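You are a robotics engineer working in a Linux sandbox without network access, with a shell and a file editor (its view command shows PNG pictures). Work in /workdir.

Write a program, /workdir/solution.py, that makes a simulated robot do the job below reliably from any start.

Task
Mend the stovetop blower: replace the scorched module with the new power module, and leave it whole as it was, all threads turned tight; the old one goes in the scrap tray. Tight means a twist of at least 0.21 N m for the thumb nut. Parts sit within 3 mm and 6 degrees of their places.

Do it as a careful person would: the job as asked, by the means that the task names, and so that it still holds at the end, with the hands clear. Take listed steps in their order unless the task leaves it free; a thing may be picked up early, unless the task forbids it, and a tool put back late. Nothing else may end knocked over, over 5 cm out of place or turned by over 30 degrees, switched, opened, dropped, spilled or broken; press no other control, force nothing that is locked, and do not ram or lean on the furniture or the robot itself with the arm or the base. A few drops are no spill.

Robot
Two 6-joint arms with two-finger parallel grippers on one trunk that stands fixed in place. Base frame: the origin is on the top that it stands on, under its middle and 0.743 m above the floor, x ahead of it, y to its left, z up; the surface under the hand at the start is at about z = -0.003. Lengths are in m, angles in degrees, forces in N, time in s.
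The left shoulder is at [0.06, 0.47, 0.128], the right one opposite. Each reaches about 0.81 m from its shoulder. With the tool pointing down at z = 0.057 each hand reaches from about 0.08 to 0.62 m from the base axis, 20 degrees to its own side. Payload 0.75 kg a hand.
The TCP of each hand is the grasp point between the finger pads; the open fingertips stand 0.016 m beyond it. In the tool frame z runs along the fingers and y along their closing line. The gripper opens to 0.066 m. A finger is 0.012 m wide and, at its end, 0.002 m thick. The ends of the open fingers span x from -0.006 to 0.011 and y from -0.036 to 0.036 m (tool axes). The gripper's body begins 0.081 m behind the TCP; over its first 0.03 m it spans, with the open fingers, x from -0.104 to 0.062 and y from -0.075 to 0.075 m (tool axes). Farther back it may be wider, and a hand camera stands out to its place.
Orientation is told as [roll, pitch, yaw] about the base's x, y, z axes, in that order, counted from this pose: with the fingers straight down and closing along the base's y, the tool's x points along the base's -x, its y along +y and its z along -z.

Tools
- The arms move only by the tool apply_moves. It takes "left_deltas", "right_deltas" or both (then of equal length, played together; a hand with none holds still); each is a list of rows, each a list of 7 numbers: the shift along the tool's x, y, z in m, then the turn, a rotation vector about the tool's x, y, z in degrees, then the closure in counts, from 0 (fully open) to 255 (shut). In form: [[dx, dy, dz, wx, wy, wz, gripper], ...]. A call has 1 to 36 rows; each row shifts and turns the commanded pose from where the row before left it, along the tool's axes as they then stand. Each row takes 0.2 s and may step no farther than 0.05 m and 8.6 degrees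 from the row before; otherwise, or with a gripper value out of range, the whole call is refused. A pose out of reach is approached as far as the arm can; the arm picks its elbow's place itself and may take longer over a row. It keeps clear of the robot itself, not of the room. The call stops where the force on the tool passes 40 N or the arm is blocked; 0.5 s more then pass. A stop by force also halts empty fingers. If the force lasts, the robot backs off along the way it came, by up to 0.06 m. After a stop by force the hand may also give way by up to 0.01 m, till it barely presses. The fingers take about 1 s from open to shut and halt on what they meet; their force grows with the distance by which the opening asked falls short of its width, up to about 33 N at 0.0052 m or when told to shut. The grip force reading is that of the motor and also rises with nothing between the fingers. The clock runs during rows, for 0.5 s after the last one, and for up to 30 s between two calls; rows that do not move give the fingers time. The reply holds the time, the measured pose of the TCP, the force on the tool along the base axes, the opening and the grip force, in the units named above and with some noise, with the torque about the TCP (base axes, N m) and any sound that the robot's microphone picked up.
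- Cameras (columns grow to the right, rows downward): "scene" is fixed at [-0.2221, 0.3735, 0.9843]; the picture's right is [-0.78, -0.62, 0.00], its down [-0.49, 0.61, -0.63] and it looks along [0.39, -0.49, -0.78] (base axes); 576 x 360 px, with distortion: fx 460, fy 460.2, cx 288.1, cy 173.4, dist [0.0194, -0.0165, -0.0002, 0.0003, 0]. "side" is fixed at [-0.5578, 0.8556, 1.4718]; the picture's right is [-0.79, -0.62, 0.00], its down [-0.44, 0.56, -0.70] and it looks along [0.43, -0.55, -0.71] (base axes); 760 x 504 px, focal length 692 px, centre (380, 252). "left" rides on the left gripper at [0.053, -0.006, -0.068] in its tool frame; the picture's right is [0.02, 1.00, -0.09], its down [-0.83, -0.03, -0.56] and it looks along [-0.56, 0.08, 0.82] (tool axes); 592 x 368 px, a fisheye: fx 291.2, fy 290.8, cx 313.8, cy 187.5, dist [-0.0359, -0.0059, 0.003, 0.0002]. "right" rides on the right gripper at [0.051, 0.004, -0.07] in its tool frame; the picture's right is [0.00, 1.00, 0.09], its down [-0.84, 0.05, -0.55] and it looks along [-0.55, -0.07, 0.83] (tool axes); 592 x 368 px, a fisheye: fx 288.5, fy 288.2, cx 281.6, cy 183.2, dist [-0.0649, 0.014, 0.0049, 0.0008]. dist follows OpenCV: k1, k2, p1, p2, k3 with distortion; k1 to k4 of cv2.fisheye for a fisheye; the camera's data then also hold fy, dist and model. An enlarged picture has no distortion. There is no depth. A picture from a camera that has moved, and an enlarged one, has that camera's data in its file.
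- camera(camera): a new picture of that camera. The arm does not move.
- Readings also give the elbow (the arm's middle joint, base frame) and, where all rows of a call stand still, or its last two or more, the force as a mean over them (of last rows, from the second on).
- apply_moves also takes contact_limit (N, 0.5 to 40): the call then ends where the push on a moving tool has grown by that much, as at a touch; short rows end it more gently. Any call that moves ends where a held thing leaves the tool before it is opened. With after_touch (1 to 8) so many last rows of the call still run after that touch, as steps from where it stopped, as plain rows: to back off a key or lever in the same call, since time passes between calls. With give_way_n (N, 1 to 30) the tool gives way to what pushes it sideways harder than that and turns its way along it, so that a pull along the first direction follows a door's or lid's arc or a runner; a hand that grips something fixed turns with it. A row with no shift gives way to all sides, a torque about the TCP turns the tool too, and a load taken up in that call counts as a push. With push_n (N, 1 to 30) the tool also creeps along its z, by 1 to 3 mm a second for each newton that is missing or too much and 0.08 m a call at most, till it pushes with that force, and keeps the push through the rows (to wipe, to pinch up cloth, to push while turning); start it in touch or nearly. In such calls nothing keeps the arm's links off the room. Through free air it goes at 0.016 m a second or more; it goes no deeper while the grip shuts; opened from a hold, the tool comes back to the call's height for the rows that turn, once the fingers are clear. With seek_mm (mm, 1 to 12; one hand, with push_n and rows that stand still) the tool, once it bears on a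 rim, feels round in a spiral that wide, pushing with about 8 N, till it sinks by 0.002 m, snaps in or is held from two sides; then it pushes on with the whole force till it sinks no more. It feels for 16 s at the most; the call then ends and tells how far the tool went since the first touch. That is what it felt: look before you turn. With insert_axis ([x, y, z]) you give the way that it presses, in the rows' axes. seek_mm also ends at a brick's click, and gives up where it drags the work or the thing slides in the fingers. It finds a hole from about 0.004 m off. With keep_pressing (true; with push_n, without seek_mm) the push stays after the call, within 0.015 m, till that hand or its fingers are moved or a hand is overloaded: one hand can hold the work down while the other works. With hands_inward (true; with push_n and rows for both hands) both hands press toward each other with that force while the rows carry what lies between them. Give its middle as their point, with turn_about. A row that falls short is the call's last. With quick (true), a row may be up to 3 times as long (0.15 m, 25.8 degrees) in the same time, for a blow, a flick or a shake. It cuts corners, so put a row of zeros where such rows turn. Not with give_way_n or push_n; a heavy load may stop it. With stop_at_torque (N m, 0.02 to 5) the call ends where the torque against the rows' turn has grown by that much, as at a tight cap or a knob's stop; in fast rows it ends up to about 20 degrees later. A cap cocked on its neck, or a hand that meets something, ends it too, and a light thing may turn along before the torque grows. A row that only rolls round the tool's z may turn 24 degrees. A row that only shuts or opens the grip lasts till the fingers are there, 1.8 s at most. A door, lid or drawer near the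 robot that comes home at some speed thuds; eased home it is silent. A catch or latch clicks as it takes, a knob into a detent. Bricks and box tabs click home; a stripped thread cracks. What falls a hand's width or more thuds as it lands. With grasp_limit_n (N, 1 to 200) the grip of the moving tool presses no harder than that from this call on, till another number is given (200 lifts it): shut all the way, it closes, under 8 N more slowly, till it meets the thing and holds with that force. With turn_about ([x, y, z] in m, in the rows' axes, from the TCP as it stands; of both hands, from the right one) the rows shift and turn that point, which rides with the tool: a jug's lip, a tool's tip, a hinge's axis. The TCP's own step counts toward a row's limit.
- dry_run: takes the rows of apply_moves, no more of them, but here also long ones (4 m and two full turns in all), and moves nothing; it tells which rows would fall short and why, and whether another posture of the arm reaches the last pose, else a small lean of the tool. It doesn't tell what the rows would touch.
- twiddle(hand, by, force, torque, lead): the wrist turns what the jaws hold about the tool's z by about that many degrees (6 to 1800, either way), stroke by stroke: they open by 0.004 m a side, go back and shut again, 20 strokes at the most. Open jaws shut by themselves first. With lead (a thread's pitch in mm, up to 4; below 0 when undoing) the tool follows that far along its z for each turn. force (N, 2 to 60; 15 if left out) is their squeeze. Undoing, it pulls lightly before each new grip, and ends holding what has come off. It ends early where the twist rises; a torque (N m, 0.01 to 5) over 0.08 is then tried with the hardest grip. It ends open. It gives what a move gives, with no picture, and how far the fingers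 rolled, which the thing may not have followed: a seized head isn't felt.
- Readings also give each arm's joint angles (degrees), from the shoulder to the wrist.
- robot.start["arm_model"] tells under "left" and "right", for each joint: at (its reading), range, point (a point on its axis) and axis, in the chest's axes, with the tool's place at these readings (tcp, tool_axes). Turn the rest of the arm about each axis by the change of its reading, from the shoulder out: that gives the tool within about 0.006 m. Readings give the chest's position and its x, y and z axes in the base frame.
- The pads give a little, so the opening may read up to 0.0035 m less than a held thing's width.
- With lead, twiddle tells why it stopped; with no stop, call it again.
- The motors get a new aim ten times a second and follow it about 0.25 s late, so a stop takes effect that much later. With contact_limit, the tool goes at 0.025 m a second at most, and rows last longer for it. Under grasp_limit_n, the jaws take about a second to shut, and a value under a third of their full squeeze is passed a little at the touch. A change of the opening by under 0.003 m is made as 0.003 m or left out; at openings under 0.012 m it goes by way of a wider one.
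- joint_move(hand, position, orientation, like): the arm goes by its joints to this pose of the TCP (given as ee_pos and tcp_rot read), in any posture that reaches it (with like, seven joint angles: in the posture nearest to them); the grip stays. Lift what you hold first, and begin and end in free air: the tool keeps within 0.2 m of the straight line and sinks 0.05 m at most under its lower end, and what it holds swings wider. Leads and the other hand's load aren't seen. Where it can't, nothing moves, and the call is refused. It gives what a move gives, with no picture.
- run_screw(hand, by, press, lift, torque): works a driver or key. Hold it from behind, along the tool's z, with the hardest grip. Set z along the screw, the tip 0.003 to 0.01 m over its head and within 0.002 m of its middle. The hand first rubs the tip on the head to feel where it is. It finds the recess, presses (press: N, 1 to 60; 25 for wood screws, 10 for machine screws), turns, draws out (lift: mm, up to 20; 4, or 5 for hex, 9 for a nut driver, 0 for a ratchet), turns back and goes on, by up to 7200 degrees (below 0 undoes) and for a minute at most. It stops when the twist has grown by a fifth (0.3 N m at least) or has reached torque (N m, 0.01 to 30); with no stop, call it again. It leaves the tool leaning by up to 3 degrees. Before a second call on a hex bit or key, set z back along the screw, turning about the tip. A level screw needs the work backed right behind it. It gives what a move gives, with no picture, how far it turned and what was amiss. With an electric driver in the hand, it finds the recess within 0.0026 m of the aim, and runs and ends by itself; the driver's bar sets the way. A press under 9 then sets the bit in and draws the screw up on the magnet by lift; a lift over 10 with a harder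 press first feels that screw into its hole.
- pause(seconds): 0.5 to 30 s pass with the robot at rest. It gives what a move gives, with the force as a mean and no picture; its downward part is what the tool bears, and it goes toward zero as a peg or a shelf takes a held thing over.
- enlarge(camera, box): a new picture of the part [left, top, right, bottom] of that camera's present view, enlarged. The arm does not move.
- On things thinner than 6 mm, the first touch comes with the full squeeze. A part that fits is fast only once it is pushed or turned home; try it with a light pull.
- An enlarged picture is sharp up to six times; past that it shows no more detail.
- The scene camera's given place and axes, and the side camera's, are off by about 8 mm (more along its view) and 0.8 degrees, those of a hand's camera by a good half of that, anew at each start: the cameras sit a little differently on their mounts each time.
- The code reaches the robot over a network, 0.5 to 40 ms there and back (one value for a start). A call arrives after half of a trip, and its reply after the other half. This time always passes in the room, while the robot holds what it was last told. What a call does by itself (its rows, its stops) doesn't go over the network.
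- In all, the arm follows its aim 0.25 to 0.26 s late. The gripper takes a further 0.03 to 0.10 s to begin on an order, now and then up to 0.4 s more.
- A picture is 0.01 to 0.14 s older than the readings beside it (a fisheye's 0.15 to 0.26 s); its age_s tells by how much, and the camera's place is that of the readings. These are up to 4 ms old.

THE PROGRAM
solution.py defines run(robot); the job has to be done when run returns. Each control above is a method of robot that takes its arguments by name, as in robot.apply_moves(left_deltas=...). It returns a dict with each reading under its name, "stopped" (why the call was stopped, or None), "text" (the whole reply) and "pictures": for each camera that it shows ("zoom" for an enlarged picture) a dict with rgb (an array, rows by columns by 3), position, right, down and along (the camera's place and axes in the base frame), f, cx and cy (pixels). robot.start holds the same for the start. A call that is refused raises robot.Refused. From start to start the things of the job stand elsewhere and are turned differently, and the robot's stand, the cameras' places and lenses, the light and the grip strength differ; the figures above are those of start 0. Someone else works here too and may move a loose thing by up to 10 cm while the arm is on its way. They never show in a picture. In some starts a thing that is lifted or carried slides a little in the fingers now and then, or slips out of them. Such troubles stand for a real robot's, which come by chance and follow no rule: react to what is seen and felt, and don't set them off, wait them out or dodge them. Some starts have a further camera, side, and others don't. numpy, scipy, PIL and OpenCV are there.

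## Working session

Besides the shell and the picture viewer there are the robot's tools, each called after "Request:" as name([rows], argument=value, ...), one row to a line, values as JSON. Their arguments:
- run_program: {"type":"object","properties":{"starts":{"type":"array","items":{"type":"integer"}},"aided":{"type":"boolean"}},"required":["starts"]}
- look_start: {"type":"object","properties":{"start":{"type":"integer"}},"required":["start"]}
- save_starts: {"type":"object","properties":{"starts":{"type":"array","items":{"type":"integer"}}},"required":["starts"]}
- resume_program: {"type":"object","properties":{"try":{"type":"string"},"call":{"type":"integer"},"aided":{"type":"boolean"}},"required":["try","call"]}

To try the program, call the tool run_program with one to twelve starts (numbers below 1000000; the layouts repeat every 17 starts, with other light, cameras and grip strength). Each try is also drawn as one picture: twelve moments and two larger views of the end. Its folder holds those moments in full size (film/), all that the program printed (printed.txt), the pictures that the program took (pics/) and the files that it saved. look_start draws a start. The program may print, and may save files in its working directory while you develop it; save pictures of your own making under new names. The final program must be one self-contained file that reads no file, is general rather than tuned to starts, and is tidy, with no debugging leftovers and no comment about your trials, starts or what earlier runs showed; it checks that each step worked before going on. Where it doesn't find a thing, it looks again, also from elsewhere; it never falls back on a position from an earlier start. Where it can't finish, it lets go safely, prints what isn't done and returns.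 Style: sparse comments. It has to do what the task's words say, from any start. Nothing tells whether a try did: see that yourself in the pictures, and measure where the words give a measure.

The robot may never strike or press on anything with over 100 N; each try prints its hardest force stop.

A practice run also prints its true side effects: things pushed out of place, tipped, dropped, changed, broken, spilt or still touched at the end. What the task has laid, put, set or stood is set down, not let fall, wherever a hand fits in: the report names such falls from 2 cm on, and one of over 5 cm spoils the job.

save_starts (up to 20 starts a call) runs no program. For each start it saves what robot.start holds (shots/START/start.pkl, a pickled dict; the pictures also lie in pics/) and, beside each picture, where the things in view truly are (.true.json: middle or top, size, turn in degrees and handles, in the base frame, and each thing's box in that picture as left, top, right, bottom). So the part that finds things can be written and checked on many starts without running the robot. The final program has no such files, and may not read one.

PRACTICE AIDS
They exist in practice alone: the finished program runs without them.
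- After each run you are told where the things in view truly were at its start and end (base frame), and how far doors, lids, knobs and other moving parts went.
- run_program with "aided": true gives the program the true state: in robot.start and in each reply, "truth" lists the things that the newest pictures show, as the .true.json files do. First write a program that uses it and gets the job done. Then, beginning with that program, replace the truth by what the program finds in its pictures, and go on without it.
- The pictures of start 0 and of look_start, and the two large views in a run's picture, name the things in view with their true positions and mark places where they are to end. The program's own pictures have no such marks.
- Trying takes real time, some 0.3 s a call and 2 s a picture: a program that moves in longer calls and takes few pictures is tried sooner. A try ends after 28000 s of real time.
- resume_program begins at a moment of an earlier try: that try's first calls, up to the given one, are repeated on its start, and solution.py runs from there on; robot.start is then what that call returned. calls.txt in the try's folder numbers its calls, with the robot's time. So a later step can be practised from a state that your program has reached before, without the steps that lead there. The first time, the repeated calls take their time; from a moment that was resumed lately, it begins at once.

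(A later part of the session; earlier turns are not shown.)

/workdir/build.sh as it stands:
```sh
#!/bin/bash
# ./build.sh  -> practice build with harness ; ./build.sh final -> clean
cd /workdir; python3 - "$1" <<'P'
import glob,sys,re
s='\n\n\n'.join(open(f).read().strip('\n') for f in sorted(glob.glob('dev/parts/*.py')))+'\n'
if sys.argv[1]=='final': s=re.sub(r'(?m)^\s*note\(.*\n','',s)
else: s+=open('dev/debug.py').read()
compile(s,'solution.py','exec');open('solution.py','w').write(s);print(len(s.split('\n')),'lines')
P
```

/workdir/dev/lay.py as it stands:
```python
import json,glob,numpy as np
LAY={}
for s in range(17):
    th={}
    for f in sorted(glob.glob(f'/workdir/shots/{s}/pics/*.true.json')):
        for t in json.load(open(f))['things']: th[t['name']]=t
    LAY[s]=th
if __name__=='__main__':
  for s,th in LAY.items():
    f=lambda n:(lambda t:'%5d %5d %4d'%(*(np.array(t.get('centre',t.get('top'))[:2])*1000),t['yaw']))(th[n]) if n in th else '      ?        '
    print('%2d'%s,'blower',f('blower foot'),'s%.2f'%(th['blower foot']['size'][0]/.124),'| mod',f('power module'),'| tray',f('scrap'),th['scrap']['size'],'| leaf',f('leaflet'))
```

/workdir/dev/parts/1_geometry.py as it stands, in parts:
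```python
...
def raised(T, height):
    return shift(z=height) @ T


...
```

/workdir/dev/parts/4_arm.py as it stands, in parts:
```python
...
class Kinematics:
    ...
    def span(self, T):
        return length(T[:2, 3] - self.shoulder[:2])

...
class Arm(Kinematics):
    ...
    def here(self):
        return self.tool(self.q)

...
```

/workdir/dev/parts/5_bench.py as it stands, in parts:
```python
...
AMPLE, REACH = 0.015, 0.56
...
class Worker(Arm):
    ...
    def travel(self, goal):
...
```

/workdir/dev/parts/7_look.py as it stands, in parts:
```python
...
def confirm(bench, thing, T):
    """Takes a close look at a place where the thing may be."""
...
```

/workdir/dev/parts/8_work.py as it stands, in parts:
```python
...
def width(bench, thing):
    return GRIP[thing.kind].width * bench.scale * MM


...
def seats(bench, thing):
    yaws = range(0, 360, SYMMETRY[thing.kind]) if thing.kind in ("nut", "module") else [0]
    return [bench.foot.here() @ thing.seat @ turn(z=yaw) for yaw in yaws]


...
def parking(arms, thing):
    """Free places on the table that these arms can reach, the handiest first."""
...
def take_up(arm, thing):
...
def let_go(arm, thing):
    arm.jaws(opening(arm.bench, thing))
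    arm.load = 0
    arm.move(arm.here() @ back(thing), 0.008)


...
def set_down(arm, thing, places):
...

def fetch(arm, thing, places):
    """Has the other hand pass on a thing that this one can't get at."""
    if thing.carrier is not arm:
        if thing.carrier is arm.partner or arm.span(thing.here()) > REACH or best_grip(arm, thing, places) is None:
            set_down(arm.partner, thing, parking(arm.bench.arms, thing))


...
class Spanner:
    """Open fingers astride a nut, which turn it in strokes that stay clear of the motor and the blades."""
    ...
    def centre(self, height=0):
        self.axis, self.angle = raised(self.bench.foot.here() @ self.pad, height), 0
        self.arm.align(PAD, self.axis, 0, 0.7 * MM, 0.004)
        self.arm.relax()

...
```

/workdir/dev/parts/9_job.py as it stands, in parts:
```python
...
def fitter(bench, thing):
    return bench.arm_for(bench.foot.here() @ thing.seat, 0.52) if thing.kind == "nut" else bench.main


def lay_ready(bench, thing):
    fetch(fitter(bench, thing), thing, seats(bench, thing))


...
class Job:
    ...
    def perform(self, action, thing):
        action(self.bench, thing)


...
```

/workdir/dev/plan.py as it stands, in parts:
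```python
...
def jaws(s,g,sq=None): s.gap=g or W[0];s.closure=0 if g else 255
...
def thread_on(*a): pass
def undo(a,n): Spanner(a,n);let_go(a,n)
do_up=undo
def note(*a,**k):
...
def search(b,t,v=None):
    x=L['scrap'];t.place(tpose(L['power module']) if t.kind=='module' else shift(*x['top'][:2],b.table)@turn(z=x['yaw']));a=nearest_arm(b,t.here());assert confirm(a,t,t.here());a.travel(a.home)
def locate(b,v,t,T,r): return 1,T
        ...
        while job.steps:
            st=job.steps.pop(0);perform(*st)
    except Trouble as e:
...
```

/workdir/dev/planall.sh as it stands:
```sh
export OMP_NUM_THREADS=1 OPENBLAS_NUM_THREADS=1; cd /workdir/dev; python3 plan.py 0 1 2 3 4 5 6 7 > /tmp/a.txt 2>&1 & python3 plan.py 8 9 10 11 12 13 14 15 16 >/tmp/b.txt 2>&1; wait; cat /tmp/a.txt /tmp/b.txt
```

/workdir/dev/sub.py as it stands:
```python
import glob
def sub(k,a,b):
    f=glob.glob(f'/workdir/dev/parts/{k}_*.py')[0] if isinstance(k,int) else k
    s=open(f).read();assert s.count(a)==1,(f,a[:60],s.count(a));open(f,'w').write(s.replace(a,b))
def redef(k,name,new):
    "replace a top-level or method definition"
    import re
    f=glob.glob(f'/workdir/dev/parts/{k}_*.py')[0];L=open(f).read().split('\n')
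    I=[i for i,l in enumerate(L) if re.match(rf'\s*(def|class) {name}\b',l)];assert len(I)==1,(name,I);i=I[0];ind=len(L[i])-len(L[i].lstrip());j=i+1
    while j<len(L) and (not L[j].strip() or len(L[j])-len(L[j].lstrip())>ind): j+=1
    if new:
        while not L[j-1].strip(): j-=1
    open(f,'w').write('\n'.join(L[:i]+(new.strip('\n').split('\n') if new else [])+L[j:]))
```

```bash
cd /workdir/dev && python3 - <<'E'
from sub import *
f='plan.py'
sub(f,"def undo(a,n): Spanner(a,n);let_go(a,n)\ndo_up=undo","def do_up(a,n): Spanner(a,n);let_go(a,n)\ndef undo(a,n): s=Spanner(a,n);n.local=raised(n.seat,.007);s.centre(.004);W[0]=width(a.bench,n);a.jaws(0);take_up(a,n)")
sub(f,"a=nearest_arm(b,t.here());assert confirm(a,t,t.here());a.travel(a.home)","assert confirm(b,t,t.here())")
sub(f,"perform(*st)","job.perform(*st)")
E
time bash planall.sh
```

```text
0 8 left10 right10 pow:0 pow:10 lean16 str:50 str:80 mot:15 hea:15 cop:10 sco:0 sco:7 sco:11 pow:7 pow:7 cop:12 cop:12 hea:15 hea:15 mot:15 mot:15 sec:10 sec:10 str:80 fir:10 fir:10 str:50
1 8 right10 left10 pow:15 str:40 str:80 mot:15 hea:15 cop:10 sco:6 sco:6 lean8 pow:6 pow:6 lean8 cop:12 cop:12 hea:15 hea:15 mot:15 mot:15 sec:10 sec:10 str:80 fir:10 fir:10 str:40
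2 11 right10 left10 pow:0 pow:10 lean16 str:40 str:80 mot:15 hea:15 cop:10 sco:6 sco:6 lean8 pow:6 pow:6 lean8 cop:12 cop:12 hea:15 hea:15 mot:15 mot:15 sec:11 sec:11 str:80 fir:11 fir:11 str:40
3 9 left10 right10 pow:0 pow:11 lean8 str:40 str:30 mot:15 hea:15 cop:10 sco:6 lean8 sco:12 pow:6 pow:6 lean8 cop:12 cop:12 hea:15 hea:15 mot:15 mot:15 sec:11 sec:11 str:30 fir:9 fir:9 str:40
4 0 right10 left10 pow:0 pow:0 FAIL lay_ready the hand can't get at the power module ['lay_ready', 'fetch', 'set_down', 'pick', 'pick', 'approach']
5 8 left9 right10 pow:15 str:50 str:40 mot:15 hea:15 cop:10 sco:7 sco:7 pow:7 pow:7 cop:12 cop:12 hea:15 hea:15 mot:15 mot:15 sec:10 sec:10 str:40 fir:10 fir:10 str:50
6 9 left10 right10 pow:0 pow:9 lean8 str:40 str:80 mot:15 hea:15 cop:9 sco:7 sco:7 lean8 pow:9 pow:9 cop:12 cop:12 hea:15 hea:15 mot:15 mot:15 sec:9 sec:9 str:80 fir:9 fir:9 str:40
7 9 left9 right10 pow:0 pow:15 str:40 str:30 mot:15 hea:15 cop:9 sco:5 lean8 sco:6 lean8 pow:9 pow:9 cop:12 cop:12 hea:15 hea:15 mot:15 mot:15 sec:9 sec:9 str:30 fir:9 fir:9 str:40
8 0 right10 left10 pow:0 pow:0 FAIL lay_ready the hand can't get at the power module ['lay_ready', 'fetch', 'set_down', 'pick', 'pick', 'approach']
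9 0 right10 left10 pow:0 pow:0 FAIL lay_ready the hand can't get at the power module ['lay_ready', 'fetch', 'set_down', 'pick', 'pick', 'approach']
10 9 left10 right9 pow:15 str:40 str:80 mot:15 hea:15 cop:9 sco:7 lean8 sco:8 lean8 pow:9 pow:9 cop:12 cop:12 hea:15 hea:15 mot:15 mot:15 sec:8 sec:8 str:80 fir:9 fir:9 str:40
11 10 right10 left10 pow:0 pow:15 str:50 str:80 mot:15 hea:15 cop:9 sco:9 sco:9 pow:9 pow:9 cop:12 cop:12 hea:15 hea:15 mot:15 mot:15 sec:8 sec:8 str:80 fir:9 fir:9 str:50
12 9 right10 left10 pow:0 pow:13 str:50 str:80 mot:15 hea:15 cop:9 sco:9 sco:9 pow:9 pow:9 cop:12 cop:12 hea:15 hea:15 mot:15 mot:15 sec:9 sec:9 str:80 fir:9 fir:9 str:50
13 7 left10 right9 pow:0 pow:15 str:50 str:40 mot:15 hea:15 cop:10 sco:7 sco:11 pow:7 pow:7 cop:12 cop:12 hea:15 hea:15 mot:15 mot:15 sec:10 sec:10 str:40 fir:7 fir:7 str:50
14 8 left9 right9 pow:0 pow:15 str:50 str:80 mot:15 hea:15 cop:9 sco:9 sco:11 pow:9 pow:9 cop:12 cop:12 hea:15 hea:15 mot:15 mot:15 sec:9 sec:9 str:80 fir:9 fir:9 str:50
15 10 right10 left10 pow:9 str:50 str:80 mot:15 hea:15 cop:9 sco:9 sco:9 pow:9 pow:9 cop:12 cop:12 hea:15 hea:15 mot:15 mot:15 sec:8 sec:8 str:80 fir:9 fir:9 str:50
16 7 right10 left10 pow:15 str:50 str:80 mot:15 hea:15 cop:9 sco:9 sco:9 pow:9 pow:9 cop:12 cop:12 hea:15 hea:15 mot:15 mot:15 sec:8 sec:8 str:80 fir:9 fir:9 str:50
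real	1m7.113s
user	2m12.075s
sys	0m0.302s
```

```bash
cd /workdir/dev && python3 - <<'E'
from sub import *
redef(8,'fetch','''
def fetch(arm, thing):
    """Has the other hand pass on a thing that is out of this one's reach."""
    if thing.carrier is arm.partner or thing.carrier is not arm and arm.span(thing.here()) > REACH:
        set_down(arm.partner, thing, parking(arm.bench.arms, thing))
''')
sub(9,"fetch(fitter(bench, thing), thing, seats(bench, thing))","fetch(fitter(bench, thing), thing)")
sub(9,"fetch(arm, thing, places)","fetch(arm, thing)")
E
bash planall.sh | cut -c1-110; cd ..; ./build.sh
```

```text
0 2 left10 right10 str:50 str:80 mot:15 hea:15 cop:10 sco:0 FAIL scrap the hand can't get at the scorched modu
1 6 right10 left10 pow:15 str:40 str:80 mot:15 hea:15 cop:10 sco:6 lean8 pow:6 lean8 cop:12 hea:15 mot:15 sec:
2 8 right10 left10 str:40 str:80 mot:15 hea:15 cop:10 sco:6 lean8 pow:5 lean8 cop:12 hea:15 mot:15 sec:11 str:
3 7 left10 right10 str:40 str:30 mot:15 hea:15 cop:10 sco:6 lean8 sco:12 pow:6 lean8 cop:12 hea:15 mot:15 sec:
4 7 right10 left10 str:50 str:80 mot:15 hea:15 cop:10 sco:7 pow:7 cop:12 hea:15 mot:15 sec:10 str:80 fir:10 st
5 7 left9 right10 pow:15 str:50 str:40 mot:15 hea:15 cop:10 sco:7 pow:7 cop:12 hea:15 mot:15 sec:10 str:40 fir
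6 6 left10 right10 str:40 str:80 mot:15 hea:15 cop:9 sco:7 lean8 pow:8 cop:12 hea:15 mot:15 sec:9 str:80 fir:9
7 2 left9 right10 str:40 str:30 mot:15 hea:0 FAIL take_off the hand can't get at the heat sink ['take_off', 's
8 7 right10 left10 str:60 str:80 mot:15 hea:15 cop:9 sco:9 pow:9 cop:12 hea:15 mot:15 sec:9 str:80 fir:9 str:6
9 6 right10 left10 str:50 str:80 mot:15 hea:15 cop:10 sco:7 pow:7 cop:12 hea:15 mot:15 sec:10 str:80 fir:10 st
10 7 left10 right9 pow:15 str:40 str:80 mot:15 hea:15 cop:9 sco:7 lean8 sco:8 lean8 pow:9 cop:12 hea:15 mot:15
11 7 right10 left10 str:50 str:80 mot:15 hea:15 cop:9 sco:9 pow:9 cop:12 hea:15 mot:15 sec:8 str:80 fir:9 str:
12 7 right10 left10 str:50 str:80 mot:15 hea:15 cop:9 sco:9 pow:9 cop:12 hea:15 mot:15 sec:9 str:80 fir:9 str:
13 6 left10 right9 str:50 str:40 mot:15 hea:15 cop:10 sco:7 sco:11 pow:7 cop:12 hea:15 mot:15 sec:10 str:40 fi
14 6 left9 right9 str:50 str:80 mot:15 hea:15 cop:9 sco:9 sco:11 pow:9 cop:12 hea:15 mot:15 sec:9 str:80 fir:9
15 9 right10 left10 pow:9 str:50 str:80 mot:15 hea:15 cop:9 sco:9 pow:9 cop:12 hea:15 mot:15 sec:8 str:80 fir:
16 6 right10 left10 pow:15 str:50 str:80 mot:15 hea:15 cop:9 sco:9 pow:9 cop:12 hea:15 mot:15 sec:8 str:80 fir
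1554 lines
```

View /workdir/pics/m0.png

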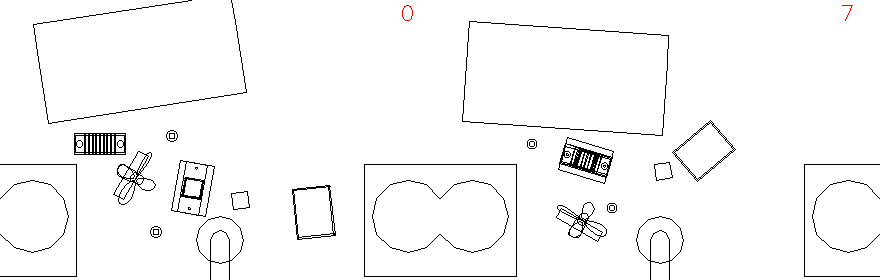

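```bash
cd /workdir/dev && python3 lay.py | cut -c1-200
```

```text
 0 blower   129    68  -10 s1.03 | mod    99   -51 -172 | tray    69  -234    6 [0.116, 0.089] | leaf   449   200  -81
 1 blower   257  -101  -91 s1.06 | mod   273    95  111 | tray   218  -299  -89 [0.124, 0.087] | leaf   481   306  -78
 2 blower   135   -53  -68 s1.08 | mod   151    73 -180 | tray   136  -288  -87 [0.119, 0.092] | leaf   446   212  -99
 3 blower   248   117 -110 s1.07 | mod   112    13  177 | tray    51  -173  -88 [0.116, 0.09] | leaf   466   385  -84
 4 blower   185   -64  -92 s1.04 | mod    -4  -181 -175 | tray   191  -242 -104 [0.116, 0.092] | leaf   386   395 -106
 5 blower   200   204 -121 s1.03 | mod    98  -159 -124 | tray   155   -21  -62 [0.124, 0.087] | leaf   447   245  -97
 6 blower   285    29  -86 s0.98 | mod    80    72    7 | tray   147  -274  -79 [0.115, 0.091] | leaf   462   165  -95
 7 blower   199   185 -107 s0.98 | mod   172    -8  -82 | tray   223  -110  130 [0.119, 0.089] | leaf   398   236  -94
 8 blower   132     2  -72 s0.99 | mod    40  -147 -155 | tray   220  -119   24 [0.118, 0.089] | leaf   362   297  -78
 9 blower   136   -13 -100 s1.04 | mod    43  -113 -159 | tray   222  -257  -89 [0.119, 0.09] | leaf   326   369  -76
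10 blower   131    97  -32 s0.93 | mod   106  -274  159 | tray   254  -130  128 [0.119, 0.094] | leaf   421   205 -103
11 blower   154  -141 -108 s0.93 | mod   111    12   51 | tray    23  -307 -163 [0.121, 0.087] | leaf   460   161  -97
12 blower    92  -126 -137 s0.94 | mod   207   -93 -137 | tray   237  -335  -92 [0.117, 0.093] | leaf   390   294  -91
13 blower   171    98 -125 s1.04 | mod   202   -31  -21 | tray   204  -233  -91 [0.12, 0.088] | leaf   339   446  -83
14 blower    83   171 -122 s0.94 | mod   204   -13 -113 | tray   158  -248  -89 [0.117, 0.091] | leaf   382   276  -96
15 blower   163   -10  -66 s0.93 | mod   177   148  120 | tray   196  -244  -96 [0.117, 0.09] | leaf   394   283  -91
16 blower   161    17 -108 s0.94 | mod   199   189  -54 | tray    90  -226  -23 [0.121, 0.087] | leaf   446   290  -86
```

```bash
cd /workdir/dev && python3 - <<'E'
from sub import *
redef(8,'fetch','''
def fetch(arm, thing):
    """Has the other hand pass on a thing that is out of this one's reach."""
    bench = arm.bench
    if thing.carrier is bench.foot:
        far = arm is not bench.main and thing.kind != "nut"
    else:
        far = thing.carrier is not arm if thing.carrier else arm.span(thing.here()) > REACH
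    if far:
        set_down(arm.partner, thing, parking(bench.arms, thing))
''')
E
cd ..; ./build.sh
```

```text
1559 lines
```

Request:
run_program(starts=[54,55,62,66,69,70,73,76,78,80])

```text
start 54: the program ran to its end; ended at 773 s after 281 calls; force stops 0; side effects: sf foot is still touched; picture: runs/026_start54/film.png
truly, at the start (base frame, m): blower foot middle [0.248, 0.117, 0.078], turned -110.0 degrees; power module middle [0.112, 0.013, 0.0], turned 177.0 degrees; copper plate middle [0.248, 0.117, 0.095], turned -110.0 degrees; heat sink middle [0.248, 0.117, 0.119], turned -110.0 degrees; motor bracket middle [0.235, 0.122, 0.161], turned -110.0 degrees; propeller middle [0.205, 0.133, 0.167], turned -110.0 degrees; thumb nut middle [0.266, 0.168, 0.157], turned 0.0 degrees; thumb nut middle [0.229, 0.067, 0.156], turned -110.0 degrees; scorched module middle [0.248, 0.117, 0.084], turned -110.0 degrees; scrap top [0.051, -0.173, -0.002], turned -88.0 degrees; leaflet middle [0.466, 0.385, 0.132], turned -84.0 degrees
truly, at the end (base frame, m): blower foot middle [0.247, 0.12, 0.078], turned -108.0 degrees; power module middle [0.112, 0.013, 0.0], turned 177.0 degrees; copper plate middle [0.12, 0.263, 0.039], turned 150.0 degrees; heat sink middle [0.12, 0.262, 0.014], turned 150.0 degrees; motor bracket middle [0.078, 0.144, 0.03], turned 30.0 degrees; propeller middle [0.088, 0.127, 0.056], turned 30.0 degrees; thumb nut middle [0.278, 0.281, 0.002], turned 164.0 degrees; thumb nut middle [0.218, 0.281, 0.002], turned 126.0 degrees; scorched module middle [0.247, 0.12, 0.084], turned -108.0 degrees; scrap top [0.051, -0.173, -0.002], turned -88.0 degrees; leaflet middle [0.466, 0.385, 0.132], turned -84.0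 degrees; scrap tray middle [0.051, -0.173, 0.006], turned -88.0 degrees
FAILED at 281 scrap scorched module Trouble('the fingers missed the scorched module')

start 55: the program ran to its end; ended at 1289 s after 570 calls; force stops 0; side effects: sf nut2 is still touched; picture: runs/026_start55/film.png
truly, at the start (base frame, m): blower foot middle [0.185, -0.064, 0.073], turned -92.0 degrees; power module middle [-0.004, -0.181, -0.002], turned -175.0 degrees; copper plate middle [0.185, -0.064, 0.089], turned -92.0 degrees; heat sink middle [0.185, -0.064, 0.113], turned -92.0 degrees; motor bracket middle [0.172, -0.064, 0.153], turned -92.0 degrees; propeller middle [0.141, -0.063, 0.159], turned -92.0 degrees; thumb nut middle [0.187, -0.012, 0.15], turned -33.0 degrees; thumb nut middle [0.183, -0.116, 0.151], turned 156.0 degrees; scorched module middle [0.185, -0.064, 0.079], turned -92.0 degrees; scrap top [0.191, -0.242, -0.004], turned -104.0 degrees; leaflet middle [0.386, 0.395, 0.132], turned -106.0 degrees; scrap tray middle [0.191, -0.242, 0.004], turned -104.0 degrees
truly, at the end (base frame, m): blower foot middle [0.19, -0.053, 0.073], turned -107.0 degrees; power module middle [0.19, -0.052, 0.079], turned -16.0 degrees; copper plate middle [0.19, -0.052, 0.09], turned -107.0 degrees; heat sink middle [0.19, -0.053, 0.114], turned -107.0 degrees; motor bracket middle [0.177, -0.05, 0.154], turned -107.0 degrees; propeller middle [0.148, -0.042, 0.16], turned -107.0 degrees; thumb nut middle [0.075, -0.224, -0.001], turned 142.0 degrees; thumb nut middle [0.175, -0.102, 0.148], turned 66.0 degrees; scorched module middle [0.193, -0.246, 0.002], turned 166.0 degrees; scrap top [0.191, -0.242, -0.004], turned -104.0 degrees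; scrap tray middle [0.191, -0.242, 0.004], turned -104.0 degrees; leaflet middle [0.386, 0.395, 0.132], turned -106.0 degrees
FAILED at 570 tighten second nut Trouble('stopped in row 4 (right hand): the held thing left the tool; the commanded pose is now the measured one')

start 62: the program ran to its end; ended at 1345 s after 592 calls; force stops 0; side effects: the hand isn't clear of sf sink; picture: runs/026_start62/film.png
truly, at the start (base frame, m): blower foot middle [0.154, -0.141, 0.067], turned -108.0 degrees; power module middle [0.111, 0.012, 0.0], turned 51.0 degrees; copper plate middle [0.154, -0.141, 0.081], turned -108.0 degrees; heat sink middle [0.154, -0.141, 0.102], turned -108.0 degrees; motor bracket middle [0.143, -0.138, 0.138], turned -108.0 degrees; propeller middle [0.117, -0.129, 0.143], turned -108.0 degrees; thumb nut middle [0.169, -0.097, 0.136], turned 8.0 degrees; thumb nut middle [0.14, -0.185, 0.134], turned -108.0 degrees; scorched module middle [0.154, -0.141, 0.072], turned -108.0 degrees; scrap top [0.023, -0.307, -0.002], turned -163.0 degrees; leaflet middle [0.46, 0.161, 0.135], turned -97.0 degrees; scrap tray middle [0.023, -0.307, 0.006], turned -163.0 degrees
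truly, at the end (base frame, m): blower foot middle [0.13, -0.148, 0.067], turned -157.0 degrees; power module middle [0.13, -0.148, 0.072], turned 23.0 degrees; copper plate middle [0.13, -0.148, 0.082], turned -156.0 degrees; heat sink middle [0.13, -0.149, 0.103], turned -156.0 degrees; motor bracket middle [0.124, -0.138, 0.139], turned -157.0 degrees; propeller middle [0.113, -0.113, 0.144], turned -157.0 degrees; thumb nut middle [0.0, -0.2, 0.001], turned -23.0 degrees; thumb nut middle [0.087, -0.167, 0.134], turned -105.0 degrees; scorched module middle [0.025, -0.312, 0.003], turned -72.0 degrees; scrap top [0.023, -0.307, -0.002], turned -163.0 degrees; scrap tray middle [0.023, -0.307, 0.006], turned -163.0 degrees; leaflet middle [0.46, 0.161, 0.135], turned -97.0 degrees
FAILED at 592 tighten second nut Trouble('the blower has moved')

start 66: the program ran to its end; ended at 197 s after 84 calls; force stops 0; side effects: sf module is still touched; picture: runs/026_start66/film.png
truly, at the start (base frame, m): blower foot middle [0.163, -0.01, 0.07], turned -66.0 degrees; power module middle [0.177, 0.148, 0.003], turned 120.0 degrees; copper plate middle [0.163, -0.01, 0.084], turned -66.0 degrees; heat sink middle [0.163, -0.01, 0.105], turned -66.0 degrees; motor bracket middle [0.152, -0.015, 0.141], turned -66.0 degrees; propeller middle [0.127, -0.026, 0.146], turned -66.0 degrees; thumb nut middle [0.145, 0.032, 0.137], turned -66.0 degrees; thumb nut middle [0.182, -0.052, 0.139], turned 33.0 degrees; scrap top [0.196, -0.244, 0.001], turned -96.0 degrees; leaflet middle [0.394, 0.283, 0.129], turned -91.0 degrees; scrap tray middle [0.196, -0.244, 0.009], turned -96.0 degrees
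truly, at the end (base frame, m): blower foot middle [0.163, -0.01, 0.07], turned -66.0 degrees; power module middle [0.175, 0.15, 0.041], turned 121.0 degrees; copper plate middle [0.163, -0.01, 0.084], turned -66.0 degrees; heat sink middle [0.163, -0.01, 0.105], turned -66.0 degrees; motor bracket middle [0.152, -0.015, 0.141], turned -66.0 degrees; propeller middle [0.127, -0.026, 0.146], turned -66.0 degrees; thumb nut middle [0.145, 0.032, 0.137], turned -66.0 degrees; thumb nut middle [0.182, -0.052, 0.139], turned 33.0 degrees; scrap top [0.196, -0.244, 0.001], turned -96.0 degrees; leaflet middle [0.394, 0.283, 0.129], turned -91.0 degrees; scrap tray middle [0.196, -0.244, 0.009], turned -96.0 degrees
FAILED at 84 lay_ready power module Trouble('there is no clear way for the arm')

start 69: the program ran to its end; ended at 187 s after 84 calls; force stops 0; side effects: none; picture: runs/026_start69/film.png
truly, at the start (base frame, m): blower foot middle [0.257, -0.101, 0.076], turned -91.0 degrees; power module middle [0.273, 0.095, -0.001], turned 111.0 degrees; copper plate middle [0.257, -0.101, 0.093], turned -91.0 degrees; heat sink middle [0.257, -0.101, 0.117], turned -91.0 degrees; motor bracket middle [0.243, -0.101, 0.158], turned -91.0 degrees; propeller middle [0.212, -0.1, 0.164], turned -91.0 degrees; thumb nut middle [0.259, -0.048, 0.155], turned -61.0 degrees; thumb nut middle [0.256, -0.154, 0.154], turned -91.0 degrees; scorched module middle [0.257, -0.101, 0.082], turned -91.0 degrees; scrap top [0.218, -0.299, -0.004], turned -89.0 degrees; leaflet middle [0.481, 0.306, 0.118], turned -78.0 degrees; scrap tray middle [0.218, -0.299, 0.004], turned -89.0 degrees
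truly, at the end (base frame, m): blower foot middle [0.257, -0.101, 0.076], turned -91.0 degrees; power module middle [0.26, 0.177, -0.001], turned 111.0 degrees; copper plate middle [0.257, -0.101, 0.093], turned -91.0 degrees; heat sink middle [0.257, -0.101, 0.117], turned -91.0 degrees; motor bracket middle [0.243, -0.101, 0.158], turned -91.0 degrees; propeller middle [0.212, -0.1, 0.164], turned -91.0 degrees; thumb nut middle [0.259, -0.048, 0.155], turned -61.0 degrees; thumb nut middle [0.256, -0.154, 0.154], turned -91.0 degrees; scorched module middle [0.257, -0.101, 0.082], turned -91.0 degrees; scrap top [0.218, -0.299, -0.004], turned -89.0 degrees; leaflet middle [0.481, 0.306, 0.118], turned -78.0 degrees; scrap tray middle [0.218, -0.299, 0.004], turned -89.0 degrees
FAILED at 84 lay_ready power module Trouble('the fingers missed the power module')

start 70: the program ran to its end; ended at 778 s after 289 calls; force stops 0; side effects: sf foot is still touched; picture: runs/026_start70/film.png
truly, at the start (base frame, m): blower foot middle [0.135, -0.053, 0.081], turned -68.0 degrees; power module middle [0.151, 0.073, 0.002], turned -180.0 degrees; copper plate middle [0.135, -0.053, 0.097], turned -68.0 degrees; heat sink middle [0.135, -0.053, 0.122], turned -68.0 degrees; motor bracket middle [0.122, -0.058, 0.164], turned -68.0 degrees; propeller middle [0.092, -0.07, 0.17], turned -68.0 degrees; thumb nut middle [0.115, -0.003, 0.161], turned -135.0 degrees; thumb nut middle [0.155, -0.104, 0.162], turned 54.0 degrees; scrap top [0.136, -0.288, 0.0], turned -87.0 degrees; leaflet middle [0.446, 0.212, 0.12], turned -99.0 degrees; scrap tray middle [0.136, -0.288, 0.008], turned -87.0 degrees
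truly, at the end (base frame, m): blower foot middle [0.131, -0.053, 0.081], turned -67.0 degrees; power module middle [0.151, 0.073, 0.002], turned -180.0 degrees; copper plate middle [0.354, -0.24, 0.041], turned 75.0 degrees; heat sink middle [0.355, -0.241, 0.016], turned 75.0 degrees; motor bracket middle [0.274, -0.162, 0.032], turned -90.0 degrees; propeller middle [0.255, -0.162, 0.058], turned -90.0 degrees; thumb nut middle [0.034, -0.182, 0.004], turned -102.0 degrees; thumb nut middle [-0.002, -0.142, 0.004], turned 108.0 degrees; scorched module middle [0.131, -0.053, 0.087], turned -67.0 degrees; scrap top [0.136, -0.288, 0.0], turned -87.0 degrees; scrap tray middle [0.136, -0.288, 0.008], turned -87.0 degrees; leaflet middle [0.446, 0.212, 0.12], turned -99.0 degrees
FAILED at 289 scrap scorched module Trouble('the fingers missed the scorched module')

start 73: the program ran to its end; ended at 643 s after 236 calls; force stops 0; side effects: none; picture: runs/026_start73/film.png
truly, at the start (base frame, m): blower foot middle [0.2, 0.204, 0.074], turned -121.0 degrees; power module middle [0.098, -0.159, -0.001], turned -124.0 degrees; copper plate middle [0.2, 0.204, 0.09], turned -121.0 degrees; heat sink middle [0.2, 0.204, 0.114], turned -121.0 degrees; motor bracket middle [0.188, 0.211, 0.153], turned -121.0 degrees; propeller middle [0.162, 0.227, 0.159], turned -121.0 degrees; thumb nut middle [0.226, 0.249, 0.151], turned -158.0 degrees; thumb nut middle [0.173, 0.16, 0.151], turned -180.0 degrees; scorched module middle [0.2, 0.204, 0.08], turned -121.0 degrees; scrap top [0.155, -0.021, -0.003], turned -62.0 degrees; leaflet middle [0.447, 0.245, 0.127], turned -97.0 degrees
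truly, at the end (base frame, m): blower foot middle [0.198, 0.2, 0.074], turned -119.0 degrees; power module middle [0.051, -0.083, -0.001], turned 120.0 degrees; copper plate middle [0.198, 0.201, 0.09], turned -119.0 degrees; heat sink middle [0.198, 0.201, 0.114], turned -119.0 degrees; motor bracket middle [0.012, 0.204, 0.027], turned 59.0 degrees; propeller middle [0.028, 0.194, 0.052], turned 59.0 degrees; thumb nut middle [0.23, 0.358, 0.0], turned 109.0 degrees; thumb nut middle [0.074, 0.122, 0.0], turned -98.0 degrees; scorched module middle [0.198, 0.201, 0.08], turned -119.0 degrees; scrap top [0.155, -0.021, -0.003], turned -62.0 degrees; scrap tray middle [0.155, -0.021, 0.005], turned -62.0 degrees
FAILED at 236 take_off heat sink Trouble("the hand can't get at the heat sink")

start 76: the program ran to its end; ended at 748 s after 311 calls; force stops 0; side effects: sf foot is still touched; picture: runs/026_start76/film.png
truly, at the start (base frame, m): blower foot middle [0.132, 0.002, 0.068], turned -72.0 degrees; power module middle [0.04, -0.147, -0.004], turned -155.0 degrees; copper plate middle [0.132, 0.002, 0.084], turned -72.0 degrees; heat sink middle [0.132, 0.002, 0.107], turned -72.0 degrees; motor bracket middle [0.12, -0.002, 0.145], turned -72.0 degrees; propeller middle [0.092, -0.012, 0.15], turned -72.0 degrees; thumb nut middle [0.117, 0.049, 0.141], turned 54.0 degrees; thumb nut middle [0.148, -0.046, 0.142], turned 105.0 degrees; scorched module middle [0.132, 0.002, 0.074], turned -72.0 degrees; scrap top [0.22, -0.119, -0.006], turned 24.0 degrees; scrap tray middle [0.22, -0.119, 0.002], turned 24.0 degrees; leaflet middle [0.363, 0.297, 0.133], turned -78.0 degrees
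truly, at the end (base frame, m): blower foot middle [0.123, -0.006, 0.068], turned -66.0 degrees; power module middle [0.04, -0.147, -0.004], turned -155.0 degrees; copper plate middle [0.024, -0.276, 0.032], turned 23.0 degrees; heat sink middle [0.025, -0.273, 0.009], turned 24.0 degrees; motor bracket middle [0.168, -0.276, 0.023], turned 29.0 degrees; propeller middle [0.177, -0.292, 0.047], turned 29.0 degrees; thumb nut middle [0.11, -0.199, -0.002], turned 177.0 degrees; thumb nut middle [-0.009, -0.219, -0.002], turned 61.0 degrees; scorched module middle [0.123, -0.006, 0.074], turned -66.0 degrees; scrap top [0.22, -0.119, -0.006], turned 24.0 degrees; scrap tray middle [0.22, -0.119, 0.002], turned 24.0 degrees; leaflet middle [0.363, 0.297, 0.133], turned -78.0 degrees
FAILED at 311 scrap scorched module Trouble('the fingers missed the scorched module')

start 78: the program ran to its end; ended at 789 s after 299 calls; force stops 0; side effects: sf foot is still touched; picture: runs/026_start78/film.png
truly, at the start (base frame, m): blower foot middle [0.131, 0.097, 0.071], turned -32.0 degrees; power module middle [0.106, -0.274, 0.004], turned 159.0 degrees; copper plate middle [0.131, 0.097, 0.085], turned -32.0 degrees; heat sink middle [0.131, 0.097, 0.107], turned -32.0 degrees; motor bracket middle [0.125, 0.087, 0.142], turned -32.0 degrees; propeller middle [0.11, 0.063, 0.147], turned -32.0 degrees; thumb nut middle [0.092, 0.122, 0.14], turned 25.0 degrees; thumb nut middle [0.17, 0.072, 0.14], turned -42.0 degrees; scorched module middle [0.131, 0.097, 0.076], turned -32.0 degrees; scrap top [0.254, -0.13, 0.002], turned 128.0 degrees; leaflet middle [0.421, 0.205, 0.123], turned -103.0 degrees
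truly, at the end (base frame, m): blower foot middle [0.129, 0.09, 0.071], turned -27.0 degrees; power module middle [0.132, -0.041, 0.004], turned 29.0 degrees; copper plate middle [0.255, 0.357, 0.037], turned 60.0 degrees; heat sink middle [0.251, 0.359, 0.016], turned 60.0 degrees; motor bracket middle [0.192, 0.242, 0.029], turned -30.0 degrees; propeller middle [0.184, 0.228, 0.052], turned -30.0 degrees; thumb nut middle [0.033, 0.181, 0.005], turned 14.0 degrees; thumb nut middle [-0.006, 0.141, 0.005], turned 61.0 degrees; scorched module middle [0.129, 0.09, 0.076], turned -27.0 degrees; scrap top [0.254, -0.13, 0.002], turned 128.0 degrees; scrap tray middle [0.254, -0.13, 0.01], turned 128.0 degrees; leaflet middle [0.421, 0.205, 0.123], turned -103.0 degrees
FAILED at 299 scrap scorched module Trouble('the fingers missed the scorched module')

start 80: the program ran to its end; ended at 1292 s after 555 calls; force stops 0; side effects: the hand isn't clear of sf foot; picture: runs/026_start80/film.png
truly, at the start (base frame, m): blower foot middle [0.092, -0.126, 0.072], turned -137.0 degrees; power module middle [0.207, -0.093, 0.004], turned -137.0 degrees; copper plate middle [0.092, -0.126, 0.087], turned -137.0 degrees; heat sink middle [0.092, -0.126, 0.108], turned -137.0 degrees; motor bracket middle [0.084, -0.117, 0.144], turned -137.0 degrees; propeller middle [0.065, -0.097, 0.15], turned -137.0 degrees; thumb nut middle [0.126, -0.094, 0.141], turned -137.0 degrees; thumb nut middle [0.058, -0.159, 0.141], turned 100.0 degrees; scrap top [0.237, -0.335, 0.003], turned -92.0 degrees; leaflet middle [0.39, 0.294, 0.133], turned -91.0 degrees; scrap tray middle [0.237, -0.335, 0.011], turned -92.0 degrees
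truly, at the end (base frame, m): blower foot middle [0.113, -0.161, 0.072], turned 167.0 degrees; power module middle [0.113, -0.161, 0.077], turned -13.0 degrees; copper plate middle [0.113, -0.162, 0.087], turned 167.0 degrees; heat sink middle [0.112, -0.162, 0.109], turned 167.0 degrees; motor bracket middle [0.114, -0.149, 0.145], turned 167.0 degrees; propeller middle [0.12, -0.122, 0.15], turned 167.0 degrees; thumb nut middle [0.183, -0.204, 0.006], turned -86.0 degrees; thumb nut middle [0.067, -0.15, 0.14], turned -18.0 degrees; scorched module middle [0.232, -0.337, 0.008], turned 178.0 degrees; scrap top [0.237, -0.335, 0.003], turned -92.0 degrees; scrap tray middle [0.237, -0.335, 0.011], turned -92.0 degrees; leaflet middle [0.39, 0.294, 0.133], turned -91.0 degrees
FAILED at 555 tighten second nut Trouble('stopped in row 4 (right hand): the held thing left the tool; the commanded pose is now the measured one')
```

```bash
cd /workdir; for s in 55 62 80; do echo "== $s"; n=$(grep "===== tighten" runs/026_start$s/log.txt | head -1 | cut -d' ' -f1); ./lg 026_start$s $n | grep "misfit" | sed 's/.*\[//' | awk '{printf "%s ", $3}'; echo;  ./lg 026_start$s $n | grep " step " | awk '{printf "%s:%s/%s/%s ", $3,$4,$5,$6}'; echo; done
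```

```text
== 55
7.4 7.6 7.2 6.0 4.8 3.8 2.5 1.5 
-27:.06/.50/24.10 -14:.43/.70/24.10 -1:.54/.50/24.10 12:.29/.30/24.10 25:.62/.40/24.10 38:.35/.40/24.10 -27:.12/.40/25.50 -14:.21/.20/25.50 -1:.57/.40/25.50 12:.08/.70/25.50 25:.40/.40/25.50 38:.49/.60/25.50 -27:.43/.10/25.80 -14:.49/.80/25.80 -1:.74/1.00/25.80 12:.12/.50/25.80 25:.57/.70/25.80 38:.61/.70/25.80 -27:.62/.40/24.40 -14:.65/.20/24.40 -1:.19/.30/24.40 12:.24/.30/24.40 25:.79/.40/24.40 38:.40/.40/24.40 -27:.39/.80/25.50 -14:.17/.50/25.50 -1:.50/.20/25.20 12:.34/.80/25.20 25:.44/.50/25.20 38:.51/.60/25.20 -27:.33/1.10/26.00 -14:.87/.90/26.00 -1:.85/1.00/26.00 12:.93/1.20/26.00 25:1.22/1.90/26.00 29:.85/1.80/26.00 -27:1.08/1.90/24.10 -23:1.20/2.30/24.10 -19:1.06/2.30/24.10 -15:1.04/2.20/24.10 -11:.98/1.90/24.10 -7:1.25/2.90/24.10 -3:.94/2.30/24.10 1:1.55/3.20/24.10 5:1.09/1.80/24.10 9:1.14/2.40/24.10 13:1.18/2.60/24.10 17:1.04/2.20/24.10 21:1.53/2.30/24.10 25:1.33/2.50/24.10 29:1.22/2.40/24.10 33:1.23/2.60/24.10 37:1.10/2.20/24.10 -36:1.50/2.60/25.20 -32:1.39/2.70/25.50 -28:.71/2.00/25.20 -15:1.77/4.30/17.10 -11:-.19/-1.10/12.90 2:.45/.70/9.00 
== 62
5.4 5.7 5.5 4.2 3.2 2.1 1.7 1.4 
-27:.74/.60/22.50 -14:.76/.60/22.30 -1:.39/.30/22.30 12:.78/.30/22.30 25:.99/.70/22.30 38:.80/.50/22.30 -27:.72/1.10/21.40 -14:.50/.60/21.40 -1:.42/.80/21.40 12:.88/.60/21.40 25:.60/.10/21.40 38:.53/.40/21.40 -27:.65/.90/22.70 -14:.63/.80/22.70 -1:.74/.60/22.70 12:.63/.10/22.70 25:.49/.70/22.70 38:.66/.90/22.70 -27:.72/.90/22.90 -14:.80/.90/22.90 -1:.88/.60/22.90 12:.47/.50/22.90 25:.69/.30/22.90 38:.55/.90/22.90 -27:.81/.80/21.40 -14:.63/.80/21.40 -1:.53/.90/21.40 12:1.03/.80/21.40 25:.78/.60/21.20 38:.94/.90/21.20 -27:1.11/1.60/22.10 -23:.87/1.20/22.10 -10:1.02/1.20/22.10 3:.69/1.10/22.10 16:.87/1.30/22.10 29:1.26/1.40/22.10 33:1.18/1.30/22.10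 -27:.59/.60/.00 -14:.60/.80/.00 -1:.36/.70/.00 12:.21/.50/.00 25:.66/.60/.00 38:.55/.40/.00 -27:.27/.50/.00 -14:.42/.50/.00 -1:.22/.00/.00 12:.45/.20/.00 25:.43/-.30/.00 38:.64/.20/.00 -27:.44/.40/.00 -14:.45/.30/.00 -1:.56/.70/.00 12:.63/-.10/.00 25:.80/.20/.00 38:.64/-.10/.00 -27:.58/.30/.00 -14:.41/.00/.00 -1:.16/.00/.00 12:.83/-.40/.00 25:.39/.70/.00 38:.59/.60/.00 -27:.70/.50/.00 -14:.50/.50/.00 -1:.82/.60/.00 12:.75/.90/.00 25:.55/-.20/.00 38:.81/.50/.00 -27:.35/.30/.00 -14:.49/.20/.00 -1:.47/-.10/.00 12:.72/.30/.00 25:.52/.40/.00 38:.42/.50/.00 -27:.73/.80/.00 -14:.80/.30/.00 -1:.77/.10/.00 12:.62/.10/.00 25:.41/.60/.00 38:.40/-.20/.00 -27:.49/.70/.00 
== 80
5.2 6.0 5.8 4.7 2.9 2.5 1.2 
-27:.36/1.10/23.00 -14:.51/1.20/23.00 -1:.69/.80/23.00 12:.99/1.10/23.00 25:1.05/1.30/23.00 38:.96/1.70/23.00 -27:.54/.90/21.50 -14:1.13/1.70/21.50 -10:1.03/1.70/21.50 -6:.93/1.40/21.50 7:.87/1.60/21.50 20:.81/1.30/21.50 33:.92/1.30/21.50 -27:.28/1.50/22.60 -14:.38/1.30/22.60 -1:.68/1.20/22.60 
```

```bash
cd /workdir; grep -h "closed" runs/026_*/log.txt | sort -k3,4 -s | awk '{$1="";$2="";print}' | cut -c1-70 | sed 's/-0\.0\b/0/g; s/\b0\././g' | awk '{print $1,$3,$4,$5,$6}' | paste - - - - ; M=1 ./lg 026_start54 272; M=1 ./lg 026_start78 290;  M=1 ./lg 026_start69 77; ./sh_ 3 0.7 '54:027*_look' '78:029*_look' '69:007*_look'
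```

```text
copper -.35 [-.1 -.9 -.5	copper -.46 [-.2 -.7 -.4	copper -.46 [-.7 .1 .9	copper -.57 [-.3 -1.0 0
copper -.57 [-1.4 .6 -.8	copper -.50 [-.2 -1.0 1.1	copper -.22 [0 -1.5 -1.0	copper -.15 [.0 1.3 .1
copper -.55 [-.7 -.4 .0	copper -.55 [-.7 -1.7 -.4	heat -.29 [.3 2.7 -.8	heat -.58 [-.4 .5 -1.7
heat -.58 [-.7 .4 -.9	heat -.39 [-1.0 -.5 .3	heat -.39 [-1.3 -.1 -.9	heat -.45 [.5 -.8 -.4
heat -.23 [.2 .3 -1.2	heat -.07 [-.5 .1 -.2	heat -.66 [-.9 -.1 -.6	heat -.66 [.1 -.6 -.8
motor -.87 [-.1 -.5 -.6	motor -.86 [-1.5 -1.3 -.3	motor -.86 [-.3 -1.1 -.4	motor -1.09 [-.6 -1.0 -1.6
motor -1.09 [-.8 .9 .5	motor -1.08 [-.5 -1.4 -1.0	motor -1.01 [-1.0 .7 -.4	motor -1.04 [-.8 -.7 .1
motor -1.10 [.8 .4 -.7	motor -.95 [-.1 -.5 -.5	motor -.95 [-1.1 0 -.2	power -1.06 [-.8 -1.7 -.1
power -1.17 [-.9 .5 1.1	power -1.17 [-.1 1.2 -.7	power -42.70 [.2 1.2 -.7	power -1.28 [-.6 -1.9 -.5
power -.95 [-1.3 .2 -.3	power -.95 [-1.4 -1.2 -1.0	scorched 7.15 [-1.4 -.8 -1.0	scorched -1.06 [-.4 -.1 -.3
scorched -1.17 [-.5 -.1 -1.5	scorched 7.30 [-.3 -.7 -2.2	scorched 6.78 [0 -.2 -.4	scorched 6.35 [-.5 .6 .0
scorched -.95 [-.6 -1.2 -.1	second -.54 [.1 -1.5 -.6	second -.99 [-.4 .3 .4	second -1.33 [.3 -.9 .4
272   moved [1.5 .5 2.3 -2.3 -2.6 -.3] [.1 0 -1.4] [9.6 1.3 3.2 -.1 -4.6 -2.6] [0 1.2 0 -1.2 1.2 2.3]
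273 confirm scrap tray .49 [54.6 -172.1 -6.8]
274 grip scorched module 6.97
275   moved [-.8 .4 -.5 3.4 .9 -.8] [-.3 .7 .1] [-9.6 -1.3 -3.3 .1 4.6 2.6] [.6 11.1 6.0 0 .3 -3.2]
276   moved [-1.7 -.1 -1.5 .1 1.7 1.2] [-.9 -.7 .9] [.6 .9 8.2 -1.5 -10.0 1.9] [-1.8 1.0 -1.4 1.6 5.2 -1.9]
277 look blower .59 [.4 -.1 -.4 0 0 -.5]
278   moved [-1.9 -.2 -1.0 1.5 1.3 -1.2] [-.7 -.5 .6] [-.6 2.4 4.5 -.4 -8.2 .6] [.3 1.1 -1.5 3.0 5.3 -3.9]
279   moved [-.2 -2.6 3.9 -.3 -6.8 1.3] [.1 -.3 0] [0 1.0 0 0 0 0] [.1 -1.3 2.4 2.7 -1.5 -2.6]
280   moved [.2 -.5 .2 -.2 .8 .2] [-.1 .3 .2] [0 .7 0 0 0 0] [.3 -.1 2.5 2.4 -.7 -2.3]
281 closed scorched module 7.15 [-1.4 -.8 -1.0 -.2 -.1 0]
281 Traceback (most recent call last):
290   moved [.8 -.2 -2.1 .8 2.8 0] [-.8 .3 1.2] [14.8 9.9 1.9 .2 -11.9 -7.4] [-1.2 1.1 -1.1 -1.3 4.8 1.7]
291 confirm scrap tray .54 [259.7 -132.1 -.2]
292 grip scorched module 6.66
293   moved [-4.4 -.6 .5 -.7 -.5 -3.0] [.4 -1.7 0] [-14.6 -9.9 -1.8 -.1 11.9 7.5] [-3.4 10.3 7.9 .7 -3.3 -6.4]
294   moved [-.5 .3 -1.7 1.3 2.6 -2.6] [.1 0 .7] [-1.0 1.4 10.1 2.2 -12.4 -2.7] [-.8 2.2 -4.1 -.7 6.2 -.6]
295 look blower .58 [.2 .8 .2 -.2 .1 -.2]
296   moved [-.1 -.8 1.1 -.8 -1.6 3.0] [-.4 0 0] [1.0 2.1 4.8 .2 -8.6 .2] [.7 1.3 -2.0 -1.8 3.0 1.2]
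297   moved [-.2 -2.9 3.9 2.6 -4.2 -1.9] [.5 .6 .2] [0 .9 0 0 0 0] [.5 -1.0 1.9 .8 -1.2 -.7]
298   moved [.3 -1.2 .1 -1.8 -.5 .4] [-.3 -.2 .7] [0 .8 0 0 0 0] [.7 -.5 2.0 -1.0 -1.6 -.3]
299 closed scorched module 6.35 [-.5 .6 0 -.4 0 -.2]
299 Traceback (most recent call last):
77   moved [1.1 -3.3 5.3 -.6 -3.9 4.5] [-.1 1.4 0] [-7.6 8.6 1.4 .1 -9.9 -11.8] [3.3 .3 1.0 -.7 -.4 4.9]
78 look power module .83 [-.4 .5 -.1 0 0 -.2]
79   moved [-1.3 .3 -1.1 -.9 2.8 -3.8] [-1.3 -.4 .3] [-.1 3.1 2.8 .1 -7.0 -.3] [1.3 2.5 -2.9 -1.9 4.4 -1.0]
80   moved [-1.8 1.0 1.6 -1.5 -2.0 -.3] [-1.8 -.5 -1.5] [0 0 0 .8 0 0] [-.6 3.6 -1.3 -2.5 2.4 -1.3]
81   moved [.7 0 1.5 -1.4 -3.2 2.3] [.2 -.1 -.6] [0 0 0 .8 0 0] [.1 3.6 .2 -2.8 -.8 1.0]
82   moved [-.3 .4 -1.2 0 1.0 -.5] [-.1 -.4 .2] [0 .6 0 0 0 0] [-.2 2.8 -1.0 -2.8 .2 .5]
83   moved [-.2 -.1 1.1 3.0 1.0 -2.1] [.1 1.2 -.4] [0 .7 0 0 0 0] [-.4 2.4 .1 .2 1.2 -1.6]
84 closed power module -42.70 [.2 1.2 -.7 .5 -.6 -.3]
84 Traceback (most recent call last):
4
```

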